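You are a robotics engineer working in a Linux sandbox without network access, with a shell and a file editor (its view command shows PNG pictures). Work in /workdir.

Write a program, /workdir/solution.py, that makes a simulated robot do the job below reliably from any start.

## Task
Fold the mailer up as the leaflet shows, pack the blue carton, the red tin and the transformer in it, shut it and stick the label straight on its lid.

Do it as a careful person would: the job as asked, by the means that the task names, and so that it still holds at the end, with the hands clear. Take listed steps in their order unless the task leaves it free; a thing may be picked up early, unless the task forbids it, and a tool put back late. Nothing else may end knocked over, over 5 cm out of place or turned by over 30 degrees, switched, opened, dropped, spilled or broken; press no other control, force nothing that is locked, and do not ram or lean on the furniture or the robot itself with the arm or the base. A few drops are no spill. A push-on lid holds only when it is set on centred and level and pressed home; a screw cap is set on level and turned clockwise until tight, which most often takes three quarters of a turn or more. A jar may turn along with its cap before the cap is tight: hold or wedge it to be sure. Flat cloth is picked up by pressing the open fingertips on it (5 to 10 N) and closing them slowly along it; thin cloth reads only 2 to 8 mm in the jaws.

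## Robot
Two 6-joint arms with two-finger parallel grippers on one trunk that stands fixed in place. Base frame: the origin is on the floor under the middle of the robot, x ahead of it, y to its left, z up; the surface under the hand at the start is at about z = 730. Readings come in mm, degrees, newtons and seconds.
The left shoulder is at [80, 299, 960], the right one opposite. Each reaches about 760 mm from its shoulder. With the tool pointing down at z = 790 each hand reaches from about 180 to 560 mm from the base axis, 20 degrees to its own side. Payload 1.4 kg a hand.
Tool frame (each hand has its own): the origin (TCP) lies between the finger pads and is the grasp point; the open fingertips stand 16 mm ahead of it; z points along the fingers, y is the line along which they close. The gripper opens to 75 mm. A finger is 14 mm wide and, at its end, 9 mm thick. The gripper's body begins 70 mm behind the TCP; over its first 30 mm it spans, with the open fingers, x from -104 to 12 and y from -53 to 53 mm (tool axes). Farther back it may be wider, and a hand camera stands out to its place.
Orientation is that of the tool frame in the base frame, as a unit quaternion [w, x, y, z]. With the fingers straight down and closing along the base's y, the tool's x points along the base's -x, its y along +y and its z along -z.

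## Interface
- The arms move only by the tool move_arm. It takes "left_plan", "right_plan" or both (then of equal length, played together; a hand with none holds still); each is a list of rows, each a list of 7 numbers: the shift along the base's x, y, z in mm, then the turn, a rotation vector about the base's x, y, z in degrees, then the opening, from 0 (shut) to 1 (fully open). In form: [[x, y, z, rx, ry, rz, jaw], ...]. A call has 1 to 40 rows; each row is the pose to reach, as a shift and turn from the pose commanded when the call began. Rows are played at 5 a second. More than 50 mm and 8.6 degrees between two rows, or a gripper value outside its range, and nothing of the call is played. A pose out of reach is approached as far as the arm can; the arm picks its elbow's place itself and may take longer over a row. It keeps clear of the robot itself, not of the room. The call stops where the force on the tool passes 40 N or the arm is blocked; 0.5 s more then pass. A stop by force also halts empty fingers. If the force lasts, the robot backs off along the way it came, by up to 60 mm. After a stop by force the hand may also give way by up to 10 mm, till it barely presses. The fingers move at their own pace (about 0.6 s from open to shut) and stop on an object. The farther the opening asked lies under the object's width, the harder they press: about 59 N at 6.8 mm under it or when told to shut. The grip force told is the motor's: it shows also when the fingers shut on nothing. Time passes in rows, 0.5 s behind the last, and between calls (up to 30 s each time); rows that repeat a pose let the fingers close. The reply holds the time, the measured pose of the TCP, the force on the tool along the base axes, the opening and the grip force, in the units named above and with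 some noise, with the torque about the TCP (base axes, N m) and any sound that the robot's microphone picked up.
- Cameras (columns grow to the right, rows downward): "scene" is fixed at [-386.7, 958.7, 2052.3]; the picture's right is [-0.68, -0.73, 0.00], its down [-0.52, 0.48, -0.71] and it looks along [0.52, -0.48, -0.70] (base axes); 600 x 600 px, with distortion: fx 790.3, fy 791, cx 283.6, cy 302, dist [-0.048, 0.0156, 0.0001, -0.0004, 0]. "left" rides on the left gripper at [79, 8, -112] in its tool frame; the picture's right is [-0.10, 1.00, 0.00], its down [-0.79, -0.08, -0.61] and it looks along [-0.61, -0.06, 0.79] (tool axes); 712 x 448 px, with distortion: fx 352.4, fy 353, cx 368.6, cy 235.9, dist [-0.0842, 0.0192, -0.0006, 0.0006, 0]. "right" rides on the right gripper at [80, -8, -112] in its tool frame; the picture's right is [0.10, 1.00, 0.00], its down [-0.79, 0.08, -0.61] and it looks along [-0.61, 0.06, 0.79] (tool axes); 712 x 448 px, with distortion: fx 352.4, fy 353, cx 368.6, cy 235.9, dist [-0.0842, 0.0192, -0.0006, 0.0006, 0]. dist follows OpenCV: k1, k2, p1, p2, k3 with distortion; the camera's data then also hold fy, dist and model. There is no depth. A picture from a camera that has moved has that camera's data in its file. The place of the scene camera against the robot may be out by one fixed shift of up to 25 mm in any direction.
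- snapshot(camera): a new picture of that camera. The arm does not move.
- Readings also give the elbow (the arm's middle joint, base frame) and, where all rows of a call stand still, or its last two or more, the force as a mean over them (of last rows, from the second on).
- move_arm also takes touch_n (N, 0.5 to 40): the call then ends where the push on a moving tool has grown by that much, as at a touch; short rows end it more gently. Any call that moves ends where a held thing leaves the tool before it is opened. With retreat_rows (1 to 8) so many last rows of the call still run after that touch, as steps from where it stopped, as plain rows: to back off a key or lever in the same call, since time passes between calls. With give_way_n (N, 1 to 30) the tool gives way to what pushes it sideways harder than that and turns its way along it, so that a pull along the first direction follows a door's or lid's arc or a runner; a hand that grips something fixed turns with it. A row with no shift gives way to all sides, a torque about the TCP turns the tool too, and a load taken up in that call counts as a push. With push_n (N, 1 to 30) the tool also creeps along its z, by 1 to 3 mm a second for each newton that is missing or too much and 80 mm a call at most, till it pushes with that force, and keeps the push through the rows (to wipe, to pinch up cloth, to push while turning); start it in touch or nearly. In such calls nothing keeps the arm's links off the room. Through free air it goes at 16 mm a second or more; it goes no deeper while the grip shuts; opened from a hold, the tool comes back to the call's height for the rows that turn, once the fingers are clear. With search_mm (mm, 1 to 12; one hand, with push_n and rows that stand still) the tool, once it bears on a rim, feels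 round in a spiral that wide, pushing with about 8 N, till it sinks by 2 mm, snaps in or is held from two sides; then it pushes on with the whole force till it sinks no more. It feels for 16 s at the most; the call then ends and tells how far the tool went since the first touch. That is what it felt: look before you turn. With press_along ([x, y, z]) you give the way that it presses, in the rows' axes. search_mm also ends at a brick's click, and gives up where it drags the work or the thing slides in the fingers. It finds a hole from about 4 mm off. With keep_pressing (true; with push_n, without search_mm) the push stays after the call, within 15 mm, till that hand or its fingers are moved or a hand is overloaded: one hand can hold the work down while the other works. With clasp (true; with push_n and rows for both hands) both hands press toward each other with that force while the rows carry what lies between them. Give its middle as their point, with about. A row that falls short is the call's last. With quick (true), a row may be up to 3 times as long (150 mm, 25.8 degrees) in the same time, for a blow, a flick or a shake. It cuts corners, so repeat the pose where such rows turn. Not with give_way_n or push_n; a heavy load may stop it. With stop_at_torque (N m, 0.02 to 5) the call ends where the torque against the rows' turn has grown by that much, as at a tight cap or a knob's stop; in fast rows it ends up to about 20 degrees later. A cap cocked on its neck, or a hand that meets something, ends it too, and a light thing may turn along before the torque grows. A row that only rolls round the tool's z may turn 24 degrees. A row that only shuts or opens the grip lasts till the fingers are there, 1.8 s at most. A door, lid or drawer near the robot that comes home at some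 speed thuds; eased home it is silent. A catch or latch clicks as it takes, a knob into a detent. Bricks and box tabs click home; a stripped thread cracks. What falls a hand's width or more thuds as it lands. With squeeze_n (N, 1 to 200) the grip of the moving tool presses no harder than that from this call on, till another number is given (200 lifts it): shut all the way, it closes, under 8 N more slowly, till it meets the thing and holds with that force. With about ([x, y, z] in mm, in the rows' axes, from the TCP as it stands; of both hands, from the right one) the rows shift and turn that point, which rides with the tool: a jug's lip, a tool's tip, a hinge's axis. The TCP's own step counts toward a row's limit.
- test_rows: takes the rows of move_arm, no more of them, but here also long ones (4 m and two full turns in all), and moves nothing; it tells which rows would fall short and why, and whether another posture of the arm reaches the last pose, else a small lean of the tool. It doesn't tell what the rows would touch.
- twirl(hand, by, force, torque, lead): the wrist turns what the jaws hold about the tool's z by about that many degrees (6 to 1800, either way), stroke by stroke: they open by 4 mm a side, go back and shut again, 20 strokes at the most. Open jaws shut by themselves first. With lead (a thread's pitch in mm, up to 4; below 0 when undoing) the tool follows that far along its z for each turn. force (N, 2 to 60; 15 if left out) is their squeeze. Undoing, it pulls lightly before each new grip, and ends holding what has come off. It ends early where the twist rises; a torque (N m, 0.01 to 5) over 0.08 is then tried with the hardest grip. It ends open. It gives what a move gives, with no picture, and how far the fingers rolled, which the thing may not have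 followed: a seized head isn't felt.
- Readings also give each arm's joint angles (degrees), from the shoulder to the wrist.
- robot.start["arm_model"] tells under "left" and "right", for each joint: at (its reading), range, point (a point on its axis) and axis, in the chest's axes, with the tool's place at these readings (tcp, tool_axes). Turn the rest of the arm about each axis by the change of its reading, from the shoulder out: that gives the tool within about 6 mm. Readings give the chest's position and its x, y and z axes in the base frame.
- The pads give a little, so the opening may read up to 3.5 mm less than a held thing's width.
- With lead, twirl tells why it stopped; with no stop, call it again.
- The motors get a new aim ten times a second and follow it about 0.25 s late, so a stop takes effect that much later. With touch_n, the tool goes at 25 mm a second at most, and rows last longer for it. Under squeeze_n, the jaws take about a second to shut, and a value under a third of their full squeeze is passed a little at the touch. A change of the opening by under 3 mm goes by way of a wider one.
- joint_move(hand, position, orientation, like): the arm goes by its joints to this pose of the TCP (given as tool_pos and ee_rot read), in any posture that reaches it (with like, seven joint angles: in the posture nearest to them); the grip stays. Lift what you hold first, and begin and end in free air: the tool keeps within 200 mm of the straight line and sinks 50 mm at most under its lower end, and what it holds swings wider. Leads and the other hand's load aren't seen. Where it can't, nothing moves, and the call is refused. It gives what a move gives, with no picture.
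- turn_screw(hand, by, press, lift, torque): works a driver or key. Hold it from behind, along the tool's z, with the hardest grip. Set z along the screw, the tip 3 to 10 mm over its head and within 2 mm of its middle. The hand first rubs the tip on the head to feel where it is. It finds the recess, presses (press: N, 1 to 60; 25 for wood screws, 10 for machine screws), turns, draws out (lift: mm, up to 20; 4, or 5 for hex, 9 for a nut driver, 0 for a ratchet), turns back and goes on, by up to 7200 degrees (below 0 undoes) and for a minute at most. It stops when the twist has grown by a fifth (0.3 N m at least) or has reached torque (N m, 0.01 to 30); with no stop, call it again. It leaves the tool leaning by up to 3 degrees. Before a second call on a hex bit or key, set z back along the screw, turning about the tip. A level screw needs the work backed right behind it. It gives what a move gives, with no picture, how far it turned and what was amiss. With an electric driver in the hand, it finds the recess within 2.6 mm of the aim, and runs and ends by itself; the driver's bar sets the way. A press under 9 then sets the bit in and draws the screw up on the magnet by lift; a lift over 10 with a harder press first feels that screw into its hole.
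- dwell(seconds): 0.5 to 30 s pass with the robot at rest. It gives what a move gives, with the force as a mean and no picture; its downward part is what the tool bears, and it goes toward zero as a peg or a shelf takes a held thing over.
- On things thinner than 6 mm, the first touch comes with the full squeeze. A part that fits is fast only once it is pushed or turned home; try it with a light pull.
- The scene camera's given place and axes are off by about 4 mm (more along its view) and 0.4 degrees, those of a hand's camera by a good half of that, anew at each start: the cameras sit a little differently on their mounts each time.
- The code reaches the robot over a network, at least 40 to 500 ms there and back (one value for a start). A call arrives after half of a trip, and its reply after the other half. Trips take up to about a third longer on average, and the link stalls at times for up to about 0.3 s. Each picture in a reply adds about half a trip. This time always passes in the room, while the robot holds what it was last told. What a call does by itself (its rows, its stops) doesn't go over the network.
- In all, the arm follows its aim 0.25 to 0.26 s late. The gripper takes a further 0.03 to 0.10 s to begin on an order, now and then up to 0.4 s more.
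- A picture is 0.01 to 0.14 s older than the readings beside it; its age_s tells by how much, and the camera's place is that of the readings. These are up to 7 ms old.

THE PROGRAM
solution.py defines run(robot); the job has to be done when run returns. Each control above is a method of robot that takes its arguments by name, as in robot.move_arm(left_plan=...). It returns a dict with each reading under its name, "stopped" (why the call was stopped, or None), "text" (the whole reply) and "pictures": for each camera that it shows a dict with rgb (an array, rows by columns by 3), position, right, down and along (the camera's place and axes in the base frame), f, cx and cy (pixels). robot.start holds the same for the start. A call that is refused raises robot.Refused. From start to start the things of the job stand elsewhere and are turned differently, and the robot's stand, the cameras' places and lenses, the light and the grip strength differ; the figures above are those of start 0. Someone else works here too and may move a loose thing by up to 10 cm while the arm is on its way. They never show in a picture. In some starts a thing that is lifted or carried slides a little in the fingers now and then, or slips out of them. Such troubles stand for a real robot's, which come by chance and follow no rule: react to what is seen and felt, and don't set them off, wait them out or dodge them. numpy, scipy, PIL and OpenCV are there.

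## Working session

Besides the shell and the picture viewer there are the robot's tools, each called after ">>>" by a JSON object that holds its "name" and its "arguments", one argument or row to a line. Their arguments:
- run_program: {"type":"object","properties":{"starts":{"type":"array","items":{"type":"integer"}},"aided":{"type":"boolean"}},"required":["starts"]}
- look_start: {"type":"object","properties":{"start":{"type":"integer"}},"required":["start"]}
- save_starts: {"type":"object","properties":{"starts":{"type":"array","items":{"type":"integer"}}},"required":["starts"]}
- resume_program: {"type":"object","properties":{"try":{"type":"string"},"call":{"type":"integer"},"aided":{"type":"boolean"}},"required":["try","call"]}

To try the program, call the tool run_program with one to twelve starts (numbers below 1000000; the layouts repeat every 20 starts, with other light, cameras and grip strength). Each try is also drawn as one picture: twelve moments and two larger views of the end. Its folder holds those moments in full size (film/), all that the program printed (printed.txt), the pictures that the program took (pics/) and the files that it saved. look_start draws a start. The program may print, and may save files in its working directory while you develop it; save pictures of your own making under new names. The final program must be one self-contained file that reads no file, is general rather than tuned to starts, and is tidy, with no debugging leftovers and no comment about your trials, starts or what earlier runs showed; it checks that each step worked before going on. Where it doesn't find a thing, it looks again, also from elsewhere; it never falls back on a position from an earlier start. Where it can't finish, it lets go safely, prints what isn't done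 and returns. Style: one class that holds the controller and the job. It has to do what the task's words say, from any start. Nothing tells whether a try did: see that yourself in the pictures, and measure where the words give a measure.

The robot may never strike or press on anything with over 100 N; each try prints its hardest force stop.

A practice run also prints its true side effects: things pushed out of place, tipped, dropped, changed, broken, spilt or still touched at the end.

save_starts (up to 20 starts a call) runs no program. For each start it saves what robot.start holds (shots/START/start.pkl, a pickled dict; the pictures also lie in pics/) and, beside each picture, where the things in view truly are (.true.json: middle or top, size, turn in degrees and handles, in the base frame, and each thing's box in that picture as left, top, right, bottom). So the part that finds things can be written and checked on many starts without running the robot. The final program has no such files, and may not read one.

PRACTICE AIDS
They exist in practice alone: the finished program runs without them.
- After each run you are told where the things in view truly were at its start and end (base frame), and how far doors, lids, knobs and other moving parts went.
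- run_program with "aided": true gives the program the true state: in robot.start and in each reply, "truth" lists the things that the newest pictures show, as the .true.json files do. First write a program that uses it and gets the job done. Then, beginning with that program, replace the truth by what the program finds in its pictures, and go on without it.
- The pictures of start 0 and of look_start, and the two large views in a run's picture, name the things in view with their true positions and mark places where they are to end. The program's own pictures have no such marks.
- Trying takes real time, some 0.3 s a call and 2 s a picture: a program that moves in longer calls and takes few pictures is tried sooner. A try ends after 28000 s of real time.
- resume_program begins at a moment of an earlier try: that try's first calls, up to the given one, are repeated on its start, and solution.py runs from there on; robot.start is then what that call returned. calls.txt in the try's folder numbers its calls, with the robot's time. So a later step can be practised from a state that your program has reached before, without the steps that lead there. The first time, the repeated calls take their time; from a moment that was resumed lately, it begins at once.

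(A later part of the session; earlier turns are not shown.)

```bash
cd /workdir; cat src/c_vision.py
```

```text
    # ---- cameras

    @staticmethod
    def white_balance(rgb):
        """The gains that give the green mat its usual colour."""
        ratios = np.log((rgb[:200] + 8.0) / (rgb[:200, :, 1:2] + 8.0)).reshape(-1, 3)
        mat = np.median(ratios[ratios[:, 0] < np.percentile(ratios[:, 0], 6) + 0.08], 0)
        return np.exp(np.clip([-0.21, 0, -0.11] - mat, -0.12, 0.12))

    def look(self, camera):
        return self.view(camera, self.robot.snapshot(camera=camera)["pictures"][camera])

    def view(self, camera, picture):
        """A picture with its lens, its corrected pose and its colour measures."""
        rgb = (picture["rgb"] * self.balance[camera]).astype(np.float32)
        axes = np.array([picture["right"], picture["down"], picture["along"]]).T
        view = dict(
            camera=camera, rgb=rgb, dist=np.array(picture["dist"], float),
            focal=np.array([picture["f"], picture.get("fy", picture["f"])]),
            centre=np.array([picture["cx"], picture["cy"]]),
            pos=np.array(picture["position"], float), rot=Rotation.from_matrix(axes).as_matrix(),
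            redness=np.log((rgb[..., 0] + 8) / (rgb[..., 1] + 8)),
            warmth=rgb[..., 0] - 0.5 * (rgb[..., 1] + rgb[..., 2]))
        view["card"] = (view["redness"] > 0.14).astype(np.float32) - (view["redness"] < -0.1)
        if camera in HANDS:
            view["q"] = self.joints(camera)
            pos, rot = self.chain(camera, view["q"])[:2]
            view["mount"] = rot.T @ (view["pos"] - pos), rot.T @ view["rot"]
            view["pos"], view["rot"] = self.camera_pose(view)
        return view

    def camera_pose(self, view, error=None):
        error = self.error[view["camera"]] if error is None else error
        pos, rot = self.true_pose(view["camera"], view["q"], error)
        offset, axes = view["mount"]
        return pos + rot @ (offset + error[12:15]), rot @ self.turn(*error[15:18]) @ axes

    @staticmethod
    def project(view, points, pose=None):
        pos, rot = pose or (view["pos"], view["rot"])
        c = (np.asarray(points, float) - pos) @ rot
        x, y = (np.clip(c[..., i] / np.maximum(c[..., 2], 1e-3), -9, 9) for i in (0, 1))
        k1, k2, p1, p2, k3 = view["dist"]
        r2 = np.minimum(x * x + y * y, 3.0)
        gain = 1 + r2 * (k1 + r2 * (k2 + r2 * k3))
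        u = x * gain + 2 * p1 * x * y + p2 * (r2 + 2 * x * x)
        v = y * gain + p1 * (r2 + 2 * y * y) + 2 * p2 * x * y
        return np.stack([u, v], -1) * view["focal"] + view["centre"]

    @staticmethod
    def sample(image, pixels):
        pixels = np.clip(pixels, -99, 9999).astype(np.float32)
        return cv2.remap(image, pixels[..., 0], pixels[..., 1], cv2.INTER_LINEAR)

    @staticmethod
    def hull_mask(view, shapes):
        """The pixels that the convex shapes around these sets of pixels cover."""
        mask = np.zeros(view["card"].shape, np.uint8)
        for pixels in shapes:
            cv2.fillConvexPoly(mask, cv2.convexHull(np.round(8 * pixels.reshape(-1, 2)).astype(np.int32)), 1, shift=3)
        return mask

    def plan_view(self, view, image, xs, ys, z):
        """The picture as seen from above, on a grid in the level plane at height z."""
        x, y = np.meshgrid(xs, ys, indexing="ij")
        return self.sample(image, self.project(view, np.stack([x, y, np.full(x.shape, z)], -1)))

    def gaze(self, target, rot, distance):
        """The waypoint from which a hand's camera sees the target just beyond the fingertips."""
        return Waypoint(target - rot @ (np.array([79, 0, -112]) + distance * np.array([-0.42, 0, 0.91])), rot, WIDE)

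    # ---- seeing the mailer

    def outline_marks(self):
        """Points along each panel's outline on the flat blank: panel, place, and the directions along and out."""
        marks = []
        for index, panel in enumerate(PANELS.values()):
            outline = np.c_[panel.outline, np.zeros(len(panel.outline))]
            for a, b in zip(outline, np.roll(outline, -1, 0)):
                along, count = self.unit(b - a), int(np.linalg.norm(b - a) / 5)
                out = np.cross(along, [0, 0, 1])
                out *= np.sign(out @ (a - outline.mean(0)))
                marks += [(index, a + (k + 0.5) / count * (b - a), along, out) for k in range(count)]
        return [np.array(column) for column in zip(*marks)]

    def folded(self, panels, points, box, folds):
        """Where points of the flat blank, each on the panel of its index, are in the room."""
        rots, shifts = map(np.array, zip(*self.frames(folds).values()))
        return self.placed(np.einsum("nij,...nj->...ni", rots[panels], points) + shifts[panels], box)

    def silhouette(self, view, box, folds, pose=None):
        shapes = []
        for (rot, shift), panel in zip(self.frames(folds).values(), PANELS.values()):
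            corners = np.array([(*p, z) for z in (0, CARD) for p in panel.outline])
            corners = np.vstack([corners, (corners + np.roll(corners, 1, 0)) / 2])
            shapes.append(self.project(view, self.placed(corners @ rot.T + shift, box), pose))
        return self.hull_mask(view, shapes)

    def edges(self, view, box, folds, reach, pose=None):
        """Where card meets mat near the model's silhouette: panels, blank points, pixels and their normals."""
        panels, points, along, out = self.marks
        pixels, ahead, outside, upper = self.project(view, self.folded(
            panels, np.array([points, points + along, points + out, points + [0, 0, CARD]]), box, folds), pose)
        across = self.unit(ahead - pixels)[:, ::-1] * [1, -1]
        across *= np.sign(np.sum(across * (outside - pixels), 1))[:, None]
        top = np.sum(across * (upper - pixels), 1) > 0
        pixels, points = np.where(top[:, None], upper, pixels), points + np.outer(top, [0, 0, CARD])
        covered = self.sample(self.silhouette(view, box, folds, pose), pixels + np.multiply.outer([2.5, 8], across))
        keep = ~covered.any(0) & np.all((pixels > 8) & (pixels < np.subtract(view["card"].shape[::-1], 8)), axis=1)
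        keep[0] = True
        panels, points, pixels, across = panels[keep], points[keep], pixels[keep], across[keep]
        steps = np.arange(-reach - 6, reach + 6.01, 0.5)
        grid = pixels[:, None] + steps[None, :, None] * across[:, None]
        red, warm = (sum(self.sample(view[key], grid + k * across[:, None, ::-1] * [1, -1]) for k in (-1, 0, 1)) / 3
                     for key in ("redness", "warmth"))
        i = np.arange(12, len(steps) - 12)
        drop = warm[:, i - 2] - warm[:, i + 2]
        score = drop * ((red[:, i - 6] > 0.12) & (np.minimum(red[:, i + 8], red[:, i + 12]) < -0.08))
        rows, peak = np.arange(len(points)), np.clip(score.argmax(1), 1, len(i) - 2)
        before, best, after = (drop[rows, peak + k] for k in (-1, 0, 1))
        shift = steps[i][peak] + np.clip((before - after) / np.minimum(before - 2 * best + after, -1e-6), -2, 2) / 4
        good = score[rows, peak] > 5
        return panels[good], points[good], (pixels + shift[:, None] * across)[good], across[good]

    def misfit(self, view, edges, box, folds, pose=None):
        panels, points, found, across = edges
        return np.sum((self.project(view, self.folded(panels, points, box, folds), pose) - found) * across, 1)

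    def fit_mailer(self, views, box, loose):
        """The mailer's place and its loose folds that fit the views best, and the number of edge points that agree."""
        start = np.r_[box, [self.folds[name] for name in loose]]
        spread = np.r_[30, 30, 15, np.full(len(loose), 4.0)]
        x, agree = start, 0

        def folds_at(x):
            return {**self.folds, **dict(zip(loose, x[3:]))}

        for reach in (30, 20, 12, 7, 4):
            edges = [self.edges(view, x[:3], folds_at(x), reach) for view in views]
            fit = least_squares(lambda x: np.concatenate(
                [self.misfit(v, e, x[:3], folds_at(x)) for v, e in zip(views, edges)] + [(x - start) / spread]),
                x, loss="cauchy", f_scale=max(1.0, reach / 5), max_nfev=12)
            x, agree = fit.x, np.sum(np.abs(fit.fun[:-len(x)]) < 1.8)
        return x[:3], folds_at(x), agree

    def likeness(self, view, box, folds):
        """How well the view shows card just inside the model's silhouette and mat just outside."""
        mask, kernel = self.silhouette(view, box, folds), np.ones((17, 17), np.uint8)
        return np.sum(view["card"] * (2.0 * mask - cv2.erode(mask, kernel) - cv2.dilate(mask, kernel)))

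    def lookout(self, hand):
        return self.at([-20, SIDE[hand] * 230, 170], self.tilt(0, SIDE[hand] * 22, SIDE[hand] * -90), WIDE)

    def locate(self, loose=(), hands=HANDS):
        """Looks at the mailer from beside it and updates its place and the folds named; returns the views."""
        for _ in range(3):
            paths = {h: self.via(h, self.lookout(h).rot, WIDE) + [self.lookout(h)] for h in hands}
            self.move(paths, hold=1)
            if len(hands) == 2:
                self.resync()
            views = [self.look(h) for h in hands]
            box, folds, agree = self.fit_mailer(views, self.box, loose)
            if agree >= 35 * len(views):
                self.box, self.folds = box, folds
                return views
            around = [self.box + [x, y, 0] for x in range(-108, 109, 12) for y in range(-108, 109, 12)]
            self.box = max(around, key=lambda box: sum(self.likeness(v, box, self.folds) for v in views))
        raise self.Failed("the mailer is not seen in the shape that it should have")

    def support(self, views, folds, rather_than):
        """From -1 to 1, how far the views speak for some fold angles and against others."""
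        votes = pixels = 0
        for view in views:
            one, other = (self.silhouette(view, self.box, {**self.folds, **f}).astype(int) for f in (folds, rather_than))
            votes += np.sum(view["card"] * (one - other))
            pixels += np.sum(np.abs(view["card"] * (one - other)))
        return votes / (pixels + 100)

    # ---- seeing the goods and the label

    @staticmethod
    def colour(view, name):
        """From -1 to 1, how much each pixel looks like a colour."""
        if name not in view:
            red, green, blue = np.log(view["rgb"] + 8).transpose(2, 0, 1)
            grey = np.minimum(0.13 - np.abs(red - green - 0.03), 0.16 - np.abs(blue - green + 0.04))
            if name == "white":
                mat = np.median(green[view["card"] < 0]) if (view["card"] < 0).any() else 4.6
                grey = np.minimum(grey, green - mat - 0.25)
            margin = {"blue": np.minimum(blue - green - 0.25, blue - red - 0.5), "grey": 2 * grey, "white": 2 * grey,
                      "red": np.minimum(red - green - 0.6, blue - green + 0.3),
                      "yellow": np.minimum(green - blue - 0.75, green - red + 0.4)}[name]
            size = 9 if name == "white" else 5
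            share = cv2.morphologyEx(np.clip(margin / 0.1, -1, 1), cv2.MORPH_CLOSE, np.ones((size, size), np.uint8))
            view[name] = cv2.GaussianBlur(share, (0, 0), 0.7) * (0.6 if name == "grey" else 1)
        return view[name]

    def spot(self, view, colour, z, near, reach):
        """The middle of the largest patch of a colour around a place, or None."""
        xs, ys = (np.arange(-reach, reach, 2.0) + middle for middle in near[:2])
        plan = (self.plan_view(view, self.colour(view, colour), xs, ys, z) > 0.3).astype(np.uint8)
        plan[xs > self.home[0] + 370] = 0
        plan[:, ys > self.home[1] + 410] = 0
        plan = cv2.morphologyEx(plan, cv2.MORPH_OPEN, np.ones((4, 4), np.uint8))
        count, _, stats, middles = cv2.connectedComponentsWithStats(plan)
        if count < 2 or stats[1:, cv2.CC_STAT_AREA].max() < 50:
            return None
        j, i = middles[1 + stats[1:, cv2.CC_STAT_AREA].argmax()]
        return np.array([xs[0] + 2 * i, ys[0] + 2 * j, z])

    def attitude(self, pose):
        """The orientation in a thing's pose: x, y, z, yaw, and its tip about the room's x and y."""
        return self.turn(pose[4], pose[5]) @ self.turn(z=pose[3])

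    def agreement(self, view, parts, pose):
        """The sum over a thing's drawn pixels of how well their colours agree with the view, and their weight."""
        rot = self.attitude(pose)
        solids = [(part, part.corners @ rot.T + pose[:3]) for part in parts]
        solids.sort(key=lambda solid: (solid[0].layer, -np.linalg.norm(solid[1].mean(0) - view["pos"])))
        shapes = [self.project(view, corners) for _, corners in solids]
        low, high = (np.clip(end, 0, view["card"].shape[::-1]).astype(int) for end in (
            np.vstack(shapes).min(0) - 1, np.vstack(shapes).max(0) + 2))
        if min(high - low) < 3:
            return 0.0, 0.0
        drawn, weight = np.zeros((2, *(high - low)[::-1]), np.float32)
        for (part, _), pixels in zip(solids, shapes):
            fine = np.zeros(3 * np.array(drawn.shape), np.float32)
            cv2.fillConvexPoly(fine, cv2.convexHull(np.round(24 * (pixels - low) + 8).astype(np.int32)), 1, shift=3)
            cover = cv2.resize(fine, drawn.shape[::-1], interpolation=cv2.INTER_AREA)
            drawn += cover * (self.colour(view, part.colour)[low[1]:high[1], low[0]:high[0]] - drawn)
            weight += cover * ((0.6 if part.colour == "grey" else 1) - weight)
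        return drawn.sum(), weight.sum()

    def fit_thing(self, views, parts, pose, spread, yaws=(0,)):
        """The pose near a given one in which a thing's drawing agrees best with the views, and how well, up to 1."""
        random, spread = np.random.default_rng(0), np.array(spread, float)
        weight = np.array([0, 0, 1, 0, 1, 1]) / (spread + 1e-6)

        def cost(trial):
            return 4 * np.sum(((trial - pose) * weight) ** 2) - sum(self.agreement(v, parts, trial)[0] for v in views)

        def refine(mean, spread, rounds, count):
            for _ in range(rounds):
                best = np.array(sorted(mean + spread * random.standard_normal((count, 6)), key=cost)[:count // 5])
                mean, spread = best.mean(0), 0.6 * spread + 0.4 * np.sqrt(np.mean((best - mean) ** 2, 0))
            return mean

        rough = min((refine(pose + [0, 0, 0, yaw, 0, 0], spread, 5, 25) for yaw in yaws), key=cost)
        found = refine(rough, 0.6 * spread, 16, 40)
        score, weight_of_pixels = np.transpose([self.agreement(v, parts, found) for v in views])
        return found, np.min(score / (weight_of_pixels + 100))

    # ---- calibration, with the flat blank as the target

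    def spot_blank(self, views):
        """A rough place of the flat blank: the best match of its shape, card inside, mat around."""
        cell = 4.0
        xs, ys = np.arange(0, 950, cell), np.arange(-350, 600, cell)
        evidence = sum(np.clip(self.plan_view(v, v["redness"], xs, ys, BOARD_Z + CARD) / 0.2, -1, 1) for v in views)
        best = (-np.inf, None)
        for yaw in range(-30, 31, 3):
            shape, kernel = np.zeros((130, 140), np.uint8), np.ones((11, 11), np.uint8)
            for panel in PANELS.values():
                corners = np.array(panel.outline) @ self.turn(z=yaw)[:2, :2].T / cell + [45, 70]
                cv2.fillPoly(shape, [np.round(corners[:, ::-1]).astype(np.int32)], 1)
            rim, ring = shape - cv2.erode(shape, kernel), cv2.dilate(shape, kernel) - shape
            score = cv2.matchTemplate(evidence, (rim / rim.sum() - ring / ring.sum()).astype(np.float32), cv2.TM_CCORR)
            i, j = np.unravel_index(score.argmax(), score.shape)
            best = max(best, (score[i, j], (xs[i + 45], ys[j + 70], float(yaw))))
        return np.array(best[1])

    def match_blank(self, view):
        """Adds the blank's edges to a view whose pose is only roughly known; tells whether enough of them agree."""
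        pos, rot = view["pos"], view["rot"]
        for reach in (30, 20, 12, 6, 3):
            edges = self.edges(view, self.box, {}, reach, (pos, rot))
            if len(edges[0]) < 40:
                return False
            pull = np.repeat([1, 3], 3) * (0.01 if reach < 10 else 0.1)
            fit = least_squares(
                lambda x: np.r_[self.misfit(view, edges, self.box, {}, (pos + x[:3], self.turn(*x[3:]) @ rot)), x * pull],
                np.zeros(6), loss="cauchy", f_scale=max(0.5, reach / 5))
            pos, rot = pos + fit.x[:3], self.turn(*fit.x[3:]) @ rot
        close = np.abs(fit.fun[:-6]) < 1.2
        view["edges"] = [part[close] for part in edges]
        return close.sum() >= 50 and close.mean() > 0.7

    def fingertips_seen(self, views):
        """The two open fingertips in a hand's pictures, where they stand still against card and mat."""
        colour = np.mean([np.linalg.norm(v["rgb"] - v["rgb"].mean(2, keepdims=True), axis=2)
                          + 0.3 * v["rgb"].mean(2) for v in views], 0).astype(np.float32)
        found = []
        for near in self.project(views[0], FINGERTIPS, views[0]["mount"]):
            u, v = np.meshgrid(near[0] + np.arange(-28, 28, 0.25), near[1] + np.arange(-22, 40, 0.25))
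            patch = self.sample(colour, np.stack([u, v], -1))
            finger, beyond = np.percentile(patch[-40:], 15), np.median(patch[:24])
            _, labels, stats, _ = cv2.connectedComponentsWithStats((patch < (finger + beyond) / 2).astype(np.uint8))
            if len(stats) < 2 or beyond < 1.5 * finger:
                return None
            mask = labels == 1 + stats[1:, cv2.CC_STAT_AREA].argmax()
            end = mask & (v < v[mask].min() + 4)
            found.append([u[end].mean(), v[end].mean()])
        return np.array(found)

    def fit_arms(self, views):
        """Fits both arms' errors and the blank's place to the matched views; returns each view's misfit."""
        spread = np.repeat([0.4, 3, 8, 0.3, 1.5, 0.25, 3], 3)
        prior = np.r_[spread, spread, 100, 100, 30]
        centre = np.r_[np.zeros(42), self.box]
        own = {h: [v for v in views if v["camera"] == h] for h in HANDS}
        tips = {h: self.fingertips_seen(own[h]) if len(own[h]) > 3 else None for h in HANDS}

        def errors(x):
            return {"left": x[:21], "right": x[21:42]}

        def of_views(x):
            for view in views:
                _, points, found, across = view["edges"]
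                pixels = self.project(view, self.placed(points, x[42:]), self.camera_pose(view, errors(x)[view["camera"]]))
                yield np.sum((pixels - found) * across, 1) / np.sqrt(len(points))

        def of_tips(x):
            for hand, error in errors(x).items():
                if tips[hand] is not None:
                    offset, axes = own[hand][0]["mount"]
                    mount = offset + error[12:15], self.turn(*error[15:18]) @ axes
                    yield 0.7 * (self.project(own[hand][0], FINGERTIPS, mount) - tips[hand]).ravel()

        fit = least_squares(lambda x: np.concatenate([*of_views(x), *of_tips(x), 0.25 * (x - centre) / prior]),
                            np.r_[self.error["left"], self.error["right"], self.box], x_scale=prior, max_nfev=12)
        self.error, self.box = errors(fit.x), fit.x[42:]
        self.goal = dict.fromkeys(HANDS)
        return np.array([np.linalg.norm(r) for r in of_views(fit.x)])

    def study_blank(self, hand, views):
        """Adds views of the blank from many postures of one arm."""
        side = SIDE[hand]
        for yaw, pitch, roll, ahead, distance in (
                (0, 10, 0, 10, 320), (-40, 5, 0, 20, 290), (-80, -15, 0, 20, 260), (-50, -30, -20, 60, 240),
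                (0, -20, -25, 90, 240), (35, 0, -30, 30, 260), (0, 15, 10, 0, 230), (-30, 0, 25, 20, 250),
                (0, -30, 0, 130, 230)):
            rot = self.turn(z=side * yaw) @ self.tilt(pitch, -side * roll, 0)
            goals = (self.gaze(self.placed([ahead - back, side * (20 + back), 0]), rot, distance) for back in range(0, 81, 20))
            goal = next((g for g in goals if self.room_in_joints(hand, g.pos, g.rot) > 3), None)
            if goal:
                self.go(hand, [goal], hold=1)
                view = self.look(hand)
                if self.match_blank(view):
                    views.append(view)
                    if sum(v["camera"] == hand for v in views) in (1, 3):
                        self.fit_arms(views)
        self.go(hand, [self.parked(hand)])

    def calibrate(self):
        """Finds the blank, and from views of it how the arms' readings differ from their true poses."""
        first = [self.view(camera, picture) for camera, picture in self.robot.start["pictures"].items()]
        self.both(lambda hand: [self.parked(hand)])
        for _ in range(3):
            self.box, views = self.spot_blank(first), []
            for hand in HANDS:
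                self.study_blank(hand, views)
            if all(sum(v["camera"] == h for v in views) >= 5 for h in HANDS) and self.fit_arms(views).max() < 3:
                self.home = self.box.copy()
                return
            self.error = {h: np.zeros(21) for h in HANDS}
            self.both(lambda hand: [self.gaze(np.array([400.0, 50 + SIDE[hand] * 150, BOARD_Z]), DOWN, 380)], hold=1)
            first = [self.look(camera) for camera in ("scene", *HANDS)]
            self.both(lambda hand: [self.parked(hand)])
        raise self.Failed("the flat mailer was not found")
```

```bash
cd /workdir; cat src/d_fold.py src/e_pack.py
```

```text
    # ---- holding and feeling

    def check(self, holds, otherwise):
        if not holds:
            raise self.Failed(otherwise)

    def has_card(self, hand):
        return 0.7 < self.width(hand) < 6

    def hold_down(self, hand, place, rot, over, force=22):
        """Presses a lying panel on the board with the shut fingers."""
        corner = min(((x, y, TIP) for x in (-6, 7) for y in (-7.5, 7.5)), key=lambda p: (rot @ p)[2])

        def tip(z, share=0.0):
            return self.at([*place, CARD + z], rot, 0, corner, (0, 0, -share * force))

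        depth = 2
        self.reach(hand, [tip(z) for z in (over, 20, 12, 5, 2, -1)] + [tip(-depth, 0.7)], hold=1)
        for _ in range(4):
            missing = force - self.state[hand + "_wrist_force"][2]
            if missing < 4:
                break
            depth += missing / 5
            self.go(hand, [tip(-depth, 0.7)], step=2, hold=1)

    def hold_floor(self, hand):
        self.hold_down(hand, (-41, 47 * SIDE[hand]), self.tilt(-2, 21 * SIDE[hand], -86 * SIDE[hand]), 128)

    def leave_floor(self, hand):
        here = self.here(hand)
        self.go(hand, [self.moved(here, [4 * (z > 0), SIDE[hand] * y, z]) for y, z in ((0, 0), (0, 20), (25, 90), (110, 130))])

    def feel_board(self, hand, at_height, on_tool):
        """The height at which a fingertip's corner meets the board."""
        self.settle(hand, at_height(6))
        self.go(hand, [at_height(-2.5)], step=2, hold=1)
        return self.fingertip(hand, on_tool)[2]

    def follow(self, hand):
        """Takes the mailer to be where the hand that holds it has got to."""
        (pos, rot), goal = self.pose(hand), self.goal[hand]
        self.box[:2] += (pos - goal.pos + TIP * (rot - goal.rot)[:, 2])[:2]
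        self.goal[hand] = None

    # ---- front and back wall

    def front_grip(self, front, jaw=0.0, back=0.0, out=0.0, centred=False):
        """The right hand at the front wall's edge. Past the wrist's reach the jaws open and one finger presses on."""
        over = max(0, front - 122)
        jaw = max(jaw, 3 + 0.45 * over if over else 0)
        point = self.on("front", {"back": back, "front": front}, (-103.5 - 0.7 * out, 25 - 0.7 * out, 0), lying="back")
        return self.at(point + [0.1 * over, 0, 0], self.tilt(back + front - over - 90, -52, 90), jaw,
                       (0, max(CARD, 0 if centred else jaw) / 2, TIP), np.array([6.75, 0, -13.5]) * min(1, over / 20))

    def ear_grip(self, back, jaw=0.0, tool=None, out=0.0, centred=False):
        """The left hand at the flat left ear of the back wall, which it turns the wall by."""
        tool = back if tool is None else tool
        over = max(0, tool - 122)
        jaw = max(jaw, 3 + 0.45 * over if over else 0)
        centred = centred or not jaw
        point = self.on("left back ear", {"back": back}, (101, 108 + out, centred * CARD / 2))
        return self.at(point - [0.1 * over, 0, 0], self.tilt(90 - tool + over, 32, 90), jaw,
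                       (0, 0 if centred else -jaw / 2, TIP), np.array([-4, 0, -6]) * min(1, over / 8))

    def lift_floor(self):
        """With the back wall held down, rolls the floor up by the front edge; ends with that edge pinched."""
        low, high, corner = self.tilt(-4, -28, 90), self.tilt(-27.3, -33.2, 71.7), (7, WIDE / 2, TIP)

        def flat(x, z, force=0.0):
            return self.at([x, 25, z], low, WIDE, corner, (force, 0, 0))

        def lifted(angle, share=1.0, sink=0.0):
            point = self.on("front", {"back": angle, "front": angle / 4}, (sink - 117.5, 25, 0), lying="back")
            return self.at(point + [1, 0, board - 2], self.blend(low, high, (angle - 25) / 35), WIDE, corner,
                           (share * np.interp(angle, [20, 45, 65], [7, 5, 2]), 0, 0))

        self.reach("right", [flat(-110, 100), flat(-121, 40)])
        board = self.feel_board("right", lambda z: flat(-121, z), corner)
        catch = [flat(-121, board - 1), flat(-116, board - 1, 7), flat(-116, board - 1, 7)]
        self.go("right", catch + [lifted(a) for a in (2, 5, 10, 16, 16)], step=10)
        self.go("right", [lifted(8), flat(-119, 4), flat(-123, 2), flat(-123, board - 2.5)], hold=1)
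        self.go("right", catch + [lifted(2)], step=10)
        self.go("right", [lifted(a, 1, max(0, a - 62)) for a in (5, 10, 16, 24, 32, 40, 48, 56, 64, 70, 76, 82)])
        self.wait(5)
        self.go("right", [lifted(a, 0.3, 20) for a in (70, 60, 50)])
        self.go("right", [self.front_grip(3, jaw, back=52) for jaw in (WIDE, 45, 19)])
        self.go("right", [self.front_grip(3, back=52)], hold=3)
        return self.has_card("right")

    def raise_front(self):
        self.hold_down("left", (95, 70), self.tilt(16, 37.2, -100.4), 78)
        self.check(self.lift_floor(), "the front edge could not be lifted")
        here = self.here("left")
        self.go("left", [here, self.moved(here, back=30), self.moved(here, [0, 40, 40], back=100)])
        self.go("right", [self.front_grip(front, back=back) for back, front in (
            (45, 12), (35, 28), (25, 45), (15, 63), (6, 80), (0, 90), (0, 100), (0, 112), (0, 122))], hold=1)
        self.follow("right")
        self.go("right", [self.front_grip(a) for a in (127, 132, 138, 144, 149)], hold=1)
        self.wait(8)
        self.go("right", [self.front_grip(a, 16.5) for a in (144, 138, 130, 123, 115, 107, 99)]
                + [self.front_grip(88, 16.5, centred=True)])
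        self.go("right", [self.front_grip(88, jaw, centred=True) for jaw in (7.5, 0)], hold=2)
        self.folds.update(front=84, back=40)
        self.check(self.has_card("right"), "the front wall did not stay in the hand")

    def raise_back(self):
        beside = self.ear_grip(40, WIDE, 80, out=60, centred=True)
        self.reach("left", [self.moved(beside, [0, 0, 60])]
                   + [self.ear_grip(45, 60, 72, out, centred=True) for out in (40, 0)], hold=1)
        self.go("left", [self.ear_grip(back, jaw, max(72, back)) for back, jaw in (
            (40, 45), (50, 34), (60, 22.5), (70, 15), (80, 9), (82, 0))], hold=3)
        self.check(self.has_card("left"), "the back wall's ear was missed")
        self.go("right", [self.front_grip(88, jaw, out=out, centred=True) for jaw, out in (
            (7.5, 0), (16.5, 0), (16.5, 50), (16.5, 110))] + [self.parked("right")])
        self.go("left", [self.ear_grip(a) for a in (90, 100, 111, 122)], hold=1)
        self.follow("left")
        self.go("left", [self.ear_grip(a) for a in (127, 132, 138, 143)], hold=1)
        self.wait(8)
        self.go("left", [self.ear_grip(a, 16.5) for a in (138, 130, 123, 114, 105, 96)]
                + [self.ear_grip(a, jaw, out=out, centred=True) for a, jaw, out in ((85, 22.5, 0), (80, 30, 0), (80, 30, 70))])
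        self.folds.update(back=74)
        self.locate(("front", "back", "lid"))
        self.check(self.folds["front"] > 70 and self.folds["back"] > 55, "the front and back wall do not stand")

    # ---- side walls

    def fold_ear(self, hand, wall):
        """Sweeps an ear in with the pad of one finger, well past square so that it stays in."""
        ear, side, end = f"{hand} {wall} ear", SIDE[hand], 1 if wall == "back" else -1
        opening, postures = EAR_SWEEP[ear]

        def sweep(angle, share=1.0, up=0.0, jaw=None):
            folds = {**self.folds, ear: angle}
            gap = np.interp(angle, [25, 85, 100, 115], [opening, 10, 10, 0])
            point = end * np.interp(angle, [0, 70, 100, 150], [71, 79, 80, 78]), side * 136, -4.5
            rot = self.tilt(*(np.interp(angle, (-8, 40, 90, 150), column) for column in zip(*postures)))
            return self.at(self.on(ear, folds, point) + [0, 0, up], rot, gap if jaw is None else jaw,
                           (0, -end * (gap / 2 + 3.75), 14),
                           share * np.interp(angle, [0, 20, 160], [0, 1.5, 2.5]) * self.normal(ear, folds))

        start = sweep(-8 if wall == "back" else -14, 0)
        self.reach(hand, [self.moved(start, [end * x, side * y, z]) for x, y, z in (
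            (25, 70, 100), (28, 40, 45), (12, 8, 8), (0, 0, 0))])
        self.go(hand, [sweep(a) for a in (0, 10, 20, 32, 45, 60, 75, 90, 102, 114, 126, 138, 155)], hold=18)
        up = -10 if hand == "left" else 0
        back = [sweep(a, share, up * k, 0) for a, share, k in (
            (140, 0.5, 0.2), (125, 0.3, 0.7), (110, 0.1, 1), (95, 0, 1), (78, 0, 1), (78, 0, 1), (78, 0, 1))]
        self.go(hand, back + [self.moved(back[-1], [-8, side * 25, 10]), self.moved(back[-1], [-10, side * 45, 60])])
        self.folds[ear] = 91

    def ears_in(self, hand, views):
        return all(self.support(views, {ear: 90}, {ear: 30}) > 0 for ear in (hand + " front ear", hand + " back ear"))

    def slide_out(self):
        """Squares the mailer up by its front wall, far enough from the robot for the wrists to have room."""
        def grip(front, jaw=0.0, out=0.0):
            return self.front_grip(front, jaw, out=out, centred=True)

        self.reach("right", [grip(88, 34, 110), grip(86, 34, 50), grip(86, 34), grip(88, 22.5), grip(88, 11), grip(88)], hold=3)
        self.check(self.has_card("right"), "the front wall was missed")
        self.box = np.array([max(352, self.home[0]), self.home[1], 0])
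        self.go("right", [grip(90)], step=8, hold=2)
        self.go("right", [grip(90, 7.5), grip(90, 16.5), grip(90, 16.5, 50), grip(90, 16.5, 110)])

    def side_folds(self, hand, outer, top, inner):
        return {hand + " outer": outer, hand + " top": top, hand + " inner": inner}

    def crease_side(self, hand):
        """Lifts the side's far edge by friction, so that it stays up far enough for a finger to get under it."""
        side = SIDE[hand]
        rot, corner = self.tilt(-16, 2 * side, 0), (7, -7.5 * side, TIP)

        def tip(y, z, force=0.0):
            return self.at([-6, side * y, z], rot, 0, corner, (0, -side * force, 0))

        def edge(outer, top, inner, force=5.0, sink=1.5):
            point = self.on(hand + " inner", self.side_folds(hand, outer, top, inner), (0, side * 215.6, CARD / 2))
            return tip(side * point[1], board + point[2] - CARD / 2 - sink, force)

        self.reach(hand, [tip(222, 110), tip(222, 60)])
        board = self.feel_board(hand, lambda z: tip(222, z), corner)
        catch = [tip(221.5, board - 1), tip(215, board - 1, 5), tip(215, board - 1, 5), edge(1, 1, 1), edge(3, 3, 2), edge(5, 5, 4)]
        self.go(hand, catch + [edge(8, 7, 6)], step=10)
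        self.go(hand, [tip(214, 15, 3), tip(220, 4), tip(223, 2), tip(223, board - 2.5)], hold=1)
        self.go(hand, catch + [edge(7, 10, 7), edge(8, 20, 10, 4, 2.5), edge(8, 33, 12, 4, 3), edge(8, 48, 14, 3, 3)], step=10, hold=4)
        self.go(hand, [edge(5, 38, 8, 1, 3), edge(0, 27, 2, 0, 3), tip(222, 26)], step=10)

    def rolling(self, hand, outer, curl, out=0.0):
        """The fingers on the inner wall as the side rises and curls in; they open to straddle the outer wall."""
        side, angle = SIDE[hand], outer + curl
        folds = self.side_folds(hand, outer, 0.75 * curl, 0.25 * curl)
        point = self.on(hand + " inner", folds, (-10, side * (158.5 + np.interp(angle, [36, 100, 240], [48, 38, 42])), -4.5))
        lean = np.interp(angle, [60, 130], [26, 30])
        gap = (96.3 - side * point[1] + np.interp(angle, [150, 200], [12, 0])) / self.cos(lean) - 3.75
        gap = np.interp(angle, [125, 160], [0, 1]) * np.clip(gap, 0, WIDE)
        push = self.normal(hand + " inner", folds) * np.interp(angle, [30, 60, 130, 240], [0, 2, 2.5, 3])
        push[1] *= np.interp(angle, [100, 130], [1, 0])
        rot = self.turn(x=-side * lean) @ self.tilt(-np.interp(angle, [70, 170], [14, 19]), 0, 0)
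        return self.at(point + [0, side * out, 0], rot, gap, (0, -side * (gap / 2 + 3.75), 12), push)

    def closing(self, hand, curl, lean, depth, clear=1.0, force=2.5):
        """One finger outside the outer wall, the other on the inner wall as it swings down."""
        side, top = SIDE[hand], min(95, curl - 35)
        folds = self.side_folds(hand, 89, top, curl - top)
        point = self.on(hand + " inner", folds, (-12, side * (158.5 + depth), -4.2))
        if curl > 155:
            point[2] = max(point[2], 62.4 + depth * self.cos(curl) + 4.2 * self.sin(curl))
        span = 94.3 + clear - side * point[1]
        gap = span / self.cos(lean) if lean > 0 else span * self.cos(lean) - (59.8 - point[2]) * self.sin(lean)
        gap = np.clip(gap - 3.75, 0, WIDE)
        return self.at(point, self.turn(x=-side * lean) @ self.tilt(-21, 0, 0), gap, (0, -side * (gap / 2 + 3.75), 12),
                       self.normal(hand + " inner", folds) * [force, 0, force])

    def raise_side(self, hand):
        self.crease_side(hand)
        under = self.rolling(hand, -6, 40, out=20)
        self.go(hand, [self.moved(under, [0, 0, 15]), under, self.rolling(hand, -6, 40, out=10)])
        self.go(hand, [self.rolling(hand, *angles) for angles in (
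            (0, 40), (8, 40), (18, 40), (32, 40), (46, 40), (60, 40), (75, 40), (84, 44), (85, 55))], step=12)
        views = [self.look(h) for h in HANDS]
        self.check(self.support(views, self.side_folds(hand, 83, 40, 15), self.side_folds(hand, 10, 20, 5)) > 0,
                   f"the {hand} side did not come up")

    def square_walls(self):
        """The left hand pushes the front wall upright and holds the back wall so, which lowers the ears' tips."""
        rot, here = self.tilt(-2, 25, -86), self.here("left")

        def behind(front, up=0.0):
            return self.at(self.on("front", {"front": front}, (-105, 55, -4.5)) + [0, 0, up], rot, 0, (0, 3.75, 14))

        self.go("left", [here, self.moved(here, [8, 0, 20]), self.moved(here, [8, 20, 75]), behind(55, 45), behind(60)])
        self.go("left", [behind(a) for a in (70, 80, 87, 92)], hold=1)
        self.go("left", [behind(80), behind(70), behind(66, 60), self.at([-50, 170, 150], rot)])
        self.reach("left", [self.moved(self.ear_grip(70, 60, 80, 60, centred=True), [0, 0, 60])]
                   + [self.ear_grip(72, 52, 80, out, centred=True) for out in (40, 0)], hold=1)
        self.go("left", [self.ear_grip(66, 34, 80), self.ear_grip(76, 19, 82), self.ear_grip(86, 9),
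                         self.ear_grip(88), self.ear_grip(89)], hold=3)
        self.check(self.has_card("left"), "the back wall's ear was missed")

    def latch_side(self, hand):
        """Swings the inner wall down, squeezes it to the outer wall and draws it down till its tabs click."""
        self.go(hand, [self.closing(hand, *pose) for pose in (
            (102, 27, 42), (112, 22, 43), (124, 12, 45), (135, 3, 47), (146, -5, 49), (156, -10, 50))], step=12)
        home = self.closing(hand, 181, -9, 48, clear=0, force=0)
        shut = home._replace(jaw=0)
        self.clicked = False
        self.go(hand, [self.closing(hand, 164, -10, 50), self.closing(hand, 171, -10, 49), self.closing(hand, 177, -10, 48, -1),
                       home._replace(jaw=home.jaw - 2.25), shut], hold=4, squeeze_n=45)
        self.go(hand, [shut], hold=4, squeeze_n=8)
        for depth, force in ((2, 5), (4, 9), (6, 12)):
            self.go(hand, [self.moved(shut, [0, 0, -depth])._replace(push=force * shut.rot[:, 2])], hold=2)
            if self.clicked:
                break
        self.go(hand, [self.here(hand, 0), self.here(hand, 26)], hold=2, squeeze_n=200)
        free = self.here(hand, 52)._replace(rot=self.turn(z=self.box[2]) @ self.tilt(-21, 0, 0))
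        self.go(hand, [self.moved(free, [-5, 0, z]) for z in (8, 70, 110)])
        self.folds.update(self.side_folds(hand, 89, 82, 98), front=86, back=88)

    def seat_side(self, hand):
        """Checks that a rolled wall stands, and presses its top down level."""
        def above(z, force=0.0):
            return self.at([-18, SIDE[hand] * 88.5, z], self.tilt(-21, 0, 0), 0, (7, 0, TIP), (0, 0, -force))

        views = self.locate(("front", "back", "lid"))
        self.check(self.support(views, {}, self.side_folds(hand, 55, 60, 45)) > 0, f"the {hand} wall did not latch")
        self.reach(hand, [above(130), above(80)])
        lag = self.settle(hand, above(68), tries=2) * [1, 1, 0]
        self.go(hand, [self.moved(above(z, force), lag) for z, force in ((65, 0), (62, 0), (60, 8), (58, 14), (56, 20))], hold=4)
        self.go(hand, [above(66), above(110)])
        self.check(self.clicked, f"the tabs of the {hand} wall did not click")
        self.folds.update(self.side_folds(hand, 89.5, 87, 93))

    def fold_right_ears(self):
        self.hold_floor("left")
        for wall in ("back", "front"):
            self.fold_ear("right", wall)
        self.leave_floor("left")
        self.slide_out()
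        self.check(self.ears_in("right", self.locate(("front", "back", "lid"))), "the right ears are not in")

    def fold_right_side(self):
        self.hold_floor("left")
        self.raise_side("right")
        self.square_walls()
        self.go("right", [self.rolling("right", 85, curl) for curl in (72, 90)], step=12)
        self.latch_side("right")
        self.go("left", [self.ear_grip(a, jaw, out=out, centred=True) for a, jaw, out in (
            (88, 11, 0), (87, 22.5, 0), (87, 30, 0), (87, 30, 70))])
        self.seat_side("right")

    def fold_left_side(self):
        self.hold_floor("right")
        for wall in ("back", "front"):
            self.fold_ear("left", wall)
        self.raise_side("left")
        self.go("left", [self.rolling("left", 85, curl) for curl in (72, 90)], step=12)
        self.leave_floor("right")
        self.latch_side("left")
        self.seat_side("left")

    # ---- the lid

    def fold_wings(self):
        """Pinches both wings up, then squeezes them against the lid so that they stay square to it."""
        def posture(hand):
            return self.tilt(0, 47, -90) if hand == "left" else self.tilt(0, -50, 90)

        def wing(hand, angle, x, y, z):
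            return self.on(hand + " wing", {**self.folds, hand + " wing": angle}, (x, SIDE[hand] * y, z))

        def pinch(hand, angle, jaw=0.0, back=0.0):
            rot = self.turn(z=SIDE[hand] * angle) @ posture(hand)
            return self.moved(self.at(wing(hand, angle, 187.5, 118, CARD / 2), rot, jaw), back=back)

        def claw(hand, angle, force=0.0, gap=42.0, out=0.0):
            return self.at(wing(hand, angle, 185.5, 115, 0) + [0, SIDE[hand] * out, 0], posture(hand), gap,
                           (-6, -SIDE[hand] * gap / 2, TIP), (0, -SIDE[hand] * force, 0))

        def release(hand, gap, out=0.0):
            point = self.on("lid", self.folds, (185.5, SIDE[hand] * 56, -gap / 12)) + [0, SIDE[hand] * out, 0.4 * out]
            return self.at(point, posture(hand), gap, (-6, SIDE[hand] * gap / 2, TIP))

        self.both(lambda h: [pinch(h, 0, 45, back=70), pinch(h, 0, 45)], hold=1)
        self.both(lambda h: [pinch(h, 0, 22.5), pinch(h, 0)], hold=3)
        self.check(all(map(self.has_card, HANDS)), "a wing of the lid was missed")
        self.both(lambda h: [pinch(h, angle) for angle in (15, 30, 45, 60, 72, 84)], hold=8)
        self.both(lambda h: [pinch(h, 70), pinch(h, 55), pinch(h, 48, 11), pinch(h, 46, 22.5), pinch(h, 46, 22.5, 50)])
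        self.both(lambda h: [claw(h, 35, out=45), claw(h, 35, out=8)], hold=1)
        self.both(lambda h: [claw(h, *pose) for pose in ((45, 1), (60, 2), (75, 3), (90, 4), (105, 4))], step=12, hold=1)
        self.both(lambda h: [claw(h, *pose) for pose in ((118, 4, 36), (130, 3, 29), (141, 2.5, 23), (152, 2, 17))], step=12, hold=1)
        self.wait(2)
        self.both(lambda h: [release(h, *pose) for pose in ((30,), (50,), (70,), (70,), (70,), (70, 40), (70, 100))], step=20)
        self.folds.update({hand + " wing": 88 for hand in HANDS})
        views = self.locate(("lid", "flap"))
        self.check(all(self.support(views, {}, {hand + " wing": 45}) > 0 for hand in HANDS), "the lid's wings did not stay in")

    def crease_flap(self):
        """Pinches the tuck flap over and presses it on with the rear finger, so that it stays bent."""
        def grip(flap, tool, jaw=0.0, back=0.0):
            point = self.on("flap", {**self.folds, "flap": flap}, (270, -35, CARD / 2))
            return self.moved(self.at(point, self.tilt(-tool, -54, 90), jaw, (0, 0, 12)), back=back)

        def press(flap, tool, force, jaw=60.0):
            point = self.on("flap", {**self.folds, "flap": flap}, (269, -35, 0))
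            return self.at(point, self.tilt(-tool, -54, 90), jaw, (0, -jaw / 2, TIP), (0.15 * force, 0, -force))

        rest = self.folds["flap"]
        self.reach("right", [grip(rest, rest, 45, back=70), grip(rest, rest, 45)], hold=1)
        self.go("right", [grip(rest, rest, 22.5), grip(rest, rest)], hold=3)
        self.check(self.has_card("right"), "the tuck flap was missed")
        self.go("right", [grip(a, a) for a in (15, 30, 45, 60, 74) if a > rest], hold=1)
        self.go("right", [press(76, 74, force, jaw) for jaw, force in ((7.5, 3), (22.5, 5), (37.5, 5), (60, 5))], hold=1)
        self.go("right", [press(87, 68, 5.5), press(99, 62, 6), press(112, 56, 6)], hold=1)
        for force in np.arange(6.7, 11, 0.7):
            if self.fingertip("right", (0, -30, TIP))[2] < 169:
                break
            self.go("right", [press(112, 56, force)], hold=1)
        self.wait(4)
        self.go("right", [press(100, 56, 4), press(80, 56, 1), press(58, 56, 0), self.moved(press(45, 52, 0), back=70)])
        self.folds["flap"] = 68
        self.locate(("lid", "flap"))
        self.check(self.folds["flap"] > 52, "the tuck flap did not stay bent")

    def shut_lid(self):
        """Grips lid and flap across their crease, carries the flap in behind the front wall and presses the lid down."""
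        def posture(pitch):
            return self.turn(z=-5 - self.box[2]) @ self.tilt(-pitch, -66, 90)

        def ridge(lid, flap, push=(0, 0, 0), gap=None, depth=29):
            folds = {"back": 91.3, "lid": lid - 1.3, "flap": flap}
            point, opposite = self.on("flap", folds, (232 + depth, -25, 0)), self.on("lid", folds, (232 - depth, -25, 0))
            gap = gap or np.linalg.norm(point - opposite)
            return self.at(point, posture(max(-30, lid - 90 + flap / 2)), gap, (7, gap / 2, TIP), push)

        def carried(lid):
            return ridge(lid, 118, (3 * self.sin(lid - 30), 0, -3 * self.cos(lid - 30)))

        def pressed(lid, pitch, gap, force):
            folds = {"back": 91.3, "lid": lid - 1.3}
            return self.at(self.on("lid", folds, (203, -25, 0)), posture(pitch), gap, (7, -gap / 2, TIP),
                           force * self.normal("lid", folds))

        above = self.moved(ridge(-2, 50, gap=64, depth=32), [0, 0, 10])
        self.reach("right", [self.moved(above, [0, -80, 30]), above, ridge(-2, 56, gap=64, depth=32)], hold=1)
        self.go("right", [ridge(lid, flap, (1, 0, -force), 64, 32) for lid, flap, force in (
            (-3, 68, 1), (-3, 80, 3), (-2, 92, 4), (0, 104, 5))], step=10, hold=1)
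        self.go("right", [ridge(1, 107, (0, 0, -5), 50, 31), ridge(2, 112, (-0.5, 0, -4), 40, 30), carried(3)], hold=2)
        self.go("right", [carried(lid) for lid in (12, 21, 30, 38, 46, 54, 60)], step=10, hold=1)
        self.go("right", [carried(66), carried(73)], step=10, hold=1)
        self.go("right", [pressed(74, 34, 34, 3), pressed(74, 24, 42, 3), pressed(75, 14, 52, 3), pressed(76, 4, 60, 3)], hold=1)
        self.go("right", [pressed(81, 0, 62, 5), pressed(86, 0, 62, 7), pressed(92, 0, 62, 9)], step=8, hold=1)
        self.wait(4)
        self.go("right", [pressed(88, 0, 62, 0), pressed(70, 0, 62, 0), self.moved(pressed(70, 0, 62, 0), [0, 0, 50])])
        self.folds.update(front=84.5, back=91.3, lid=90, flap=89)
        self.locate(("front", "lid"))
        self.check(self.folds["lid"] > 85, "the lid did not stay shut")

    # ---- the goods

    def find_good(self, name):
        raise self.Failed("no vision yet")

    def pack(self, name):
        spot, pitch, offset, slide = GOODS[name]
        centre, yaw = self.find_good(name)
        yaw = (yaw + 25) % 90 - 25 if name != "red tin" else 10
        rot = self.tilt(-pitch, 0, 0)

        def pick(z, jaw):
            turn = self.turn(z=yaw)
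            return Waypoint(centre + turn @ [-offset, 0, z] - turn @ rot @ [0, 0, 13], turn @ rot, jaw)

        def put(x, y, z, jaw=0.0):
            return self.at([x - offset, y, z], rot, jaw, (0, 0, 13))

        self.reach("left", [put(-20, 230, 130, WIDE), pick(90, WIDE), pick(30, WIDE), pick(0, WIDE)], hold=1)
        self.go("left", [pick(0, 0)], hold=4, squeeze_n=25)
        width, (x, y) = self.width("left"), spot
        self.check(width > 25, f"the {name} was missed")
        self.go("left", [pick(40, 0), pick(100, 0), put(-20, 230, 125), put(min(x, -5) - 10, y, 115), put(x - slide - 4 * (x > 0), y, 85),
                         put(x - slide, y, 45), put(x - slide, y, 25), put(x - slide, y, 16), put(x, y, 14)], hold=1)
        jaw = width + 5.5
        self.go("left", [put(x, y, 14, jaw), put(x, y, 14, jaw), put(x - 4, y, 30, jaw), put(x - 15, 0.8 * y, 90, jaw),
                         put(-20, 100, 125, jaw)], squeeze_n=200)

    def pack_goods(self):
        for name in GOODS:
            self.pack(name)
        self.locate(("lid", "flap"))

    # ---- the label

    def find_label(self):
        raise self.Failed("no vision yet")

    def take_label(self):
        edge, yaw = self.find_label()
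        turn = self.turn(z=yaw)
        rot = turn @ self.tilt(-60, 0, 90)

        def grip(ahead, up, jaw=0.0):
            return Waypoint(edge + turn @ [ahead, 0, up] - TIP * rot[:, 2], rot, jaw)

        self.reach("right", [grip(-40, 90, 30), grip(-30, 20, 30)])
        lag = self.settle("right", grip(11, 0, 30))
        self.go("right", [self.moved(grip(11, 0, jaw), lag) for jaw in (15, 0)], hold=4)
        self.go("right", [grip(9, 10), grip(4, 25), grip(-5, 50), grip(-20, 80)], step=8)

    def lay_label(self):
        """Sets the label's far end on the lid and bends the rest down after it."""
        def grip(x, z, jaw=0.0):
            return self.at([x, LABEL_AT[1], z], self.tilt(-50, 0, 90), jaw)

        along, path = (np.arange(50) + 0.5) / 50, []
        for slope, loose in ((46, 79), (36, 79), (26, 79), (16, 79), (8, 79), (0, 79), (0, 50), (0, 32)):
            bend = slope + (40 - slope) * along ** 2
            path.append((LABEL_AT[0] - 34 + loose * (1 - self.cos(bend).mean()), 61.5 + loose * self.sin(bend).mean()))
        self.go("right", [grip(-20, 150)])
        lag = self.settle("right", grip(path[0][0], path[0][1] + 6))
        x, z = path[-1]
        self.go("right", [self.moved(grip(*p), lag) for p in path], step=5, hold=1)
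        self.go("right", [self.moved(grip(x, z + 2, 7.5), lag), self.moved(grip(x, z + 5, 15), lag)], hold=2)
        self.go("right", [grip(x - 8, z + 5, 15), grip(x - 20, z + 8, 15), grip(x - 22, z + 30, 15)], step=5)
        self.go("right", [grip(-40, 140, 15)])

    def rub_label(self):
        """Rubs the label down in strokes along it, from its middle line outward."""
        def tip(x, y, z, force=0.0):
            return self.at([LABEL_AT[0] + x, LABEL_AT[1] + y, z], self.tilt(-12, 0, 90), 0, (0, 3, TIP), (0, 0, -force))

        for y in (0, 14, -14, 28, -28):
            self.go("right", [tip(38, y, 72), tip(38, y, 63), tip(38, y, 59.5, 5)], hold=1)
            self.go("right", [tip(-44, y, 59.5, 5), tip(-44, y, 72)], step=14)

    def stick_label(self):
        self.take_label()
        self.lay_label()
        self.rub_label()
        self.locate()

    # ---- the job

    def steps(self):
        return [("finding the mailer", self.calibrate), ("the front wall", self.raise_front), ("the back wall", self.raise_back),
                ("the right ears", self.fold_right_ears), ("the right wall", self.fold_right_side),
                ("the left wall", self.fold_left_side), ("packing the goods", self.pack_goods),
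                ("the lid's wings", self.fold_wings), ("the tuck flap", self.crease_flap),
                ("shutting the lid", self.shut_lid), ("the label", self.stick_label)]

    def withdraw(self):
        """Lets go and takes both hands up and away."""
        for hand in HANDS:
            for path in ([self.here(hand, max(30, self.width(hand)))] * 3,
                         [self.moved(self.here(hand, max(30, self.width(hand))), [0, 0, 60], back=50)], [self.parked(hand)]):
                try:
                    self.go(hand, path, squeeze_n=200)
                except (self.Failed, self.robot.Refused):
                    pass

    def work(self):
        steps = self.steps()
        for k, (name, step) in enumerate(steps):
            try:
                step()
            except (self.Failed, self.robot.Refused) as reason:
                print(f"Stopped: {reason}. Not done: {', '.join(name for name, _ in steps[k:])}.")
                self.withdraw()
                return
        self.both(lambda hand: [self.parked(hand)])
        print("The mailer is folded, packed, shut and labelled.")


def run(robot):
    Packer(robot).work()
```

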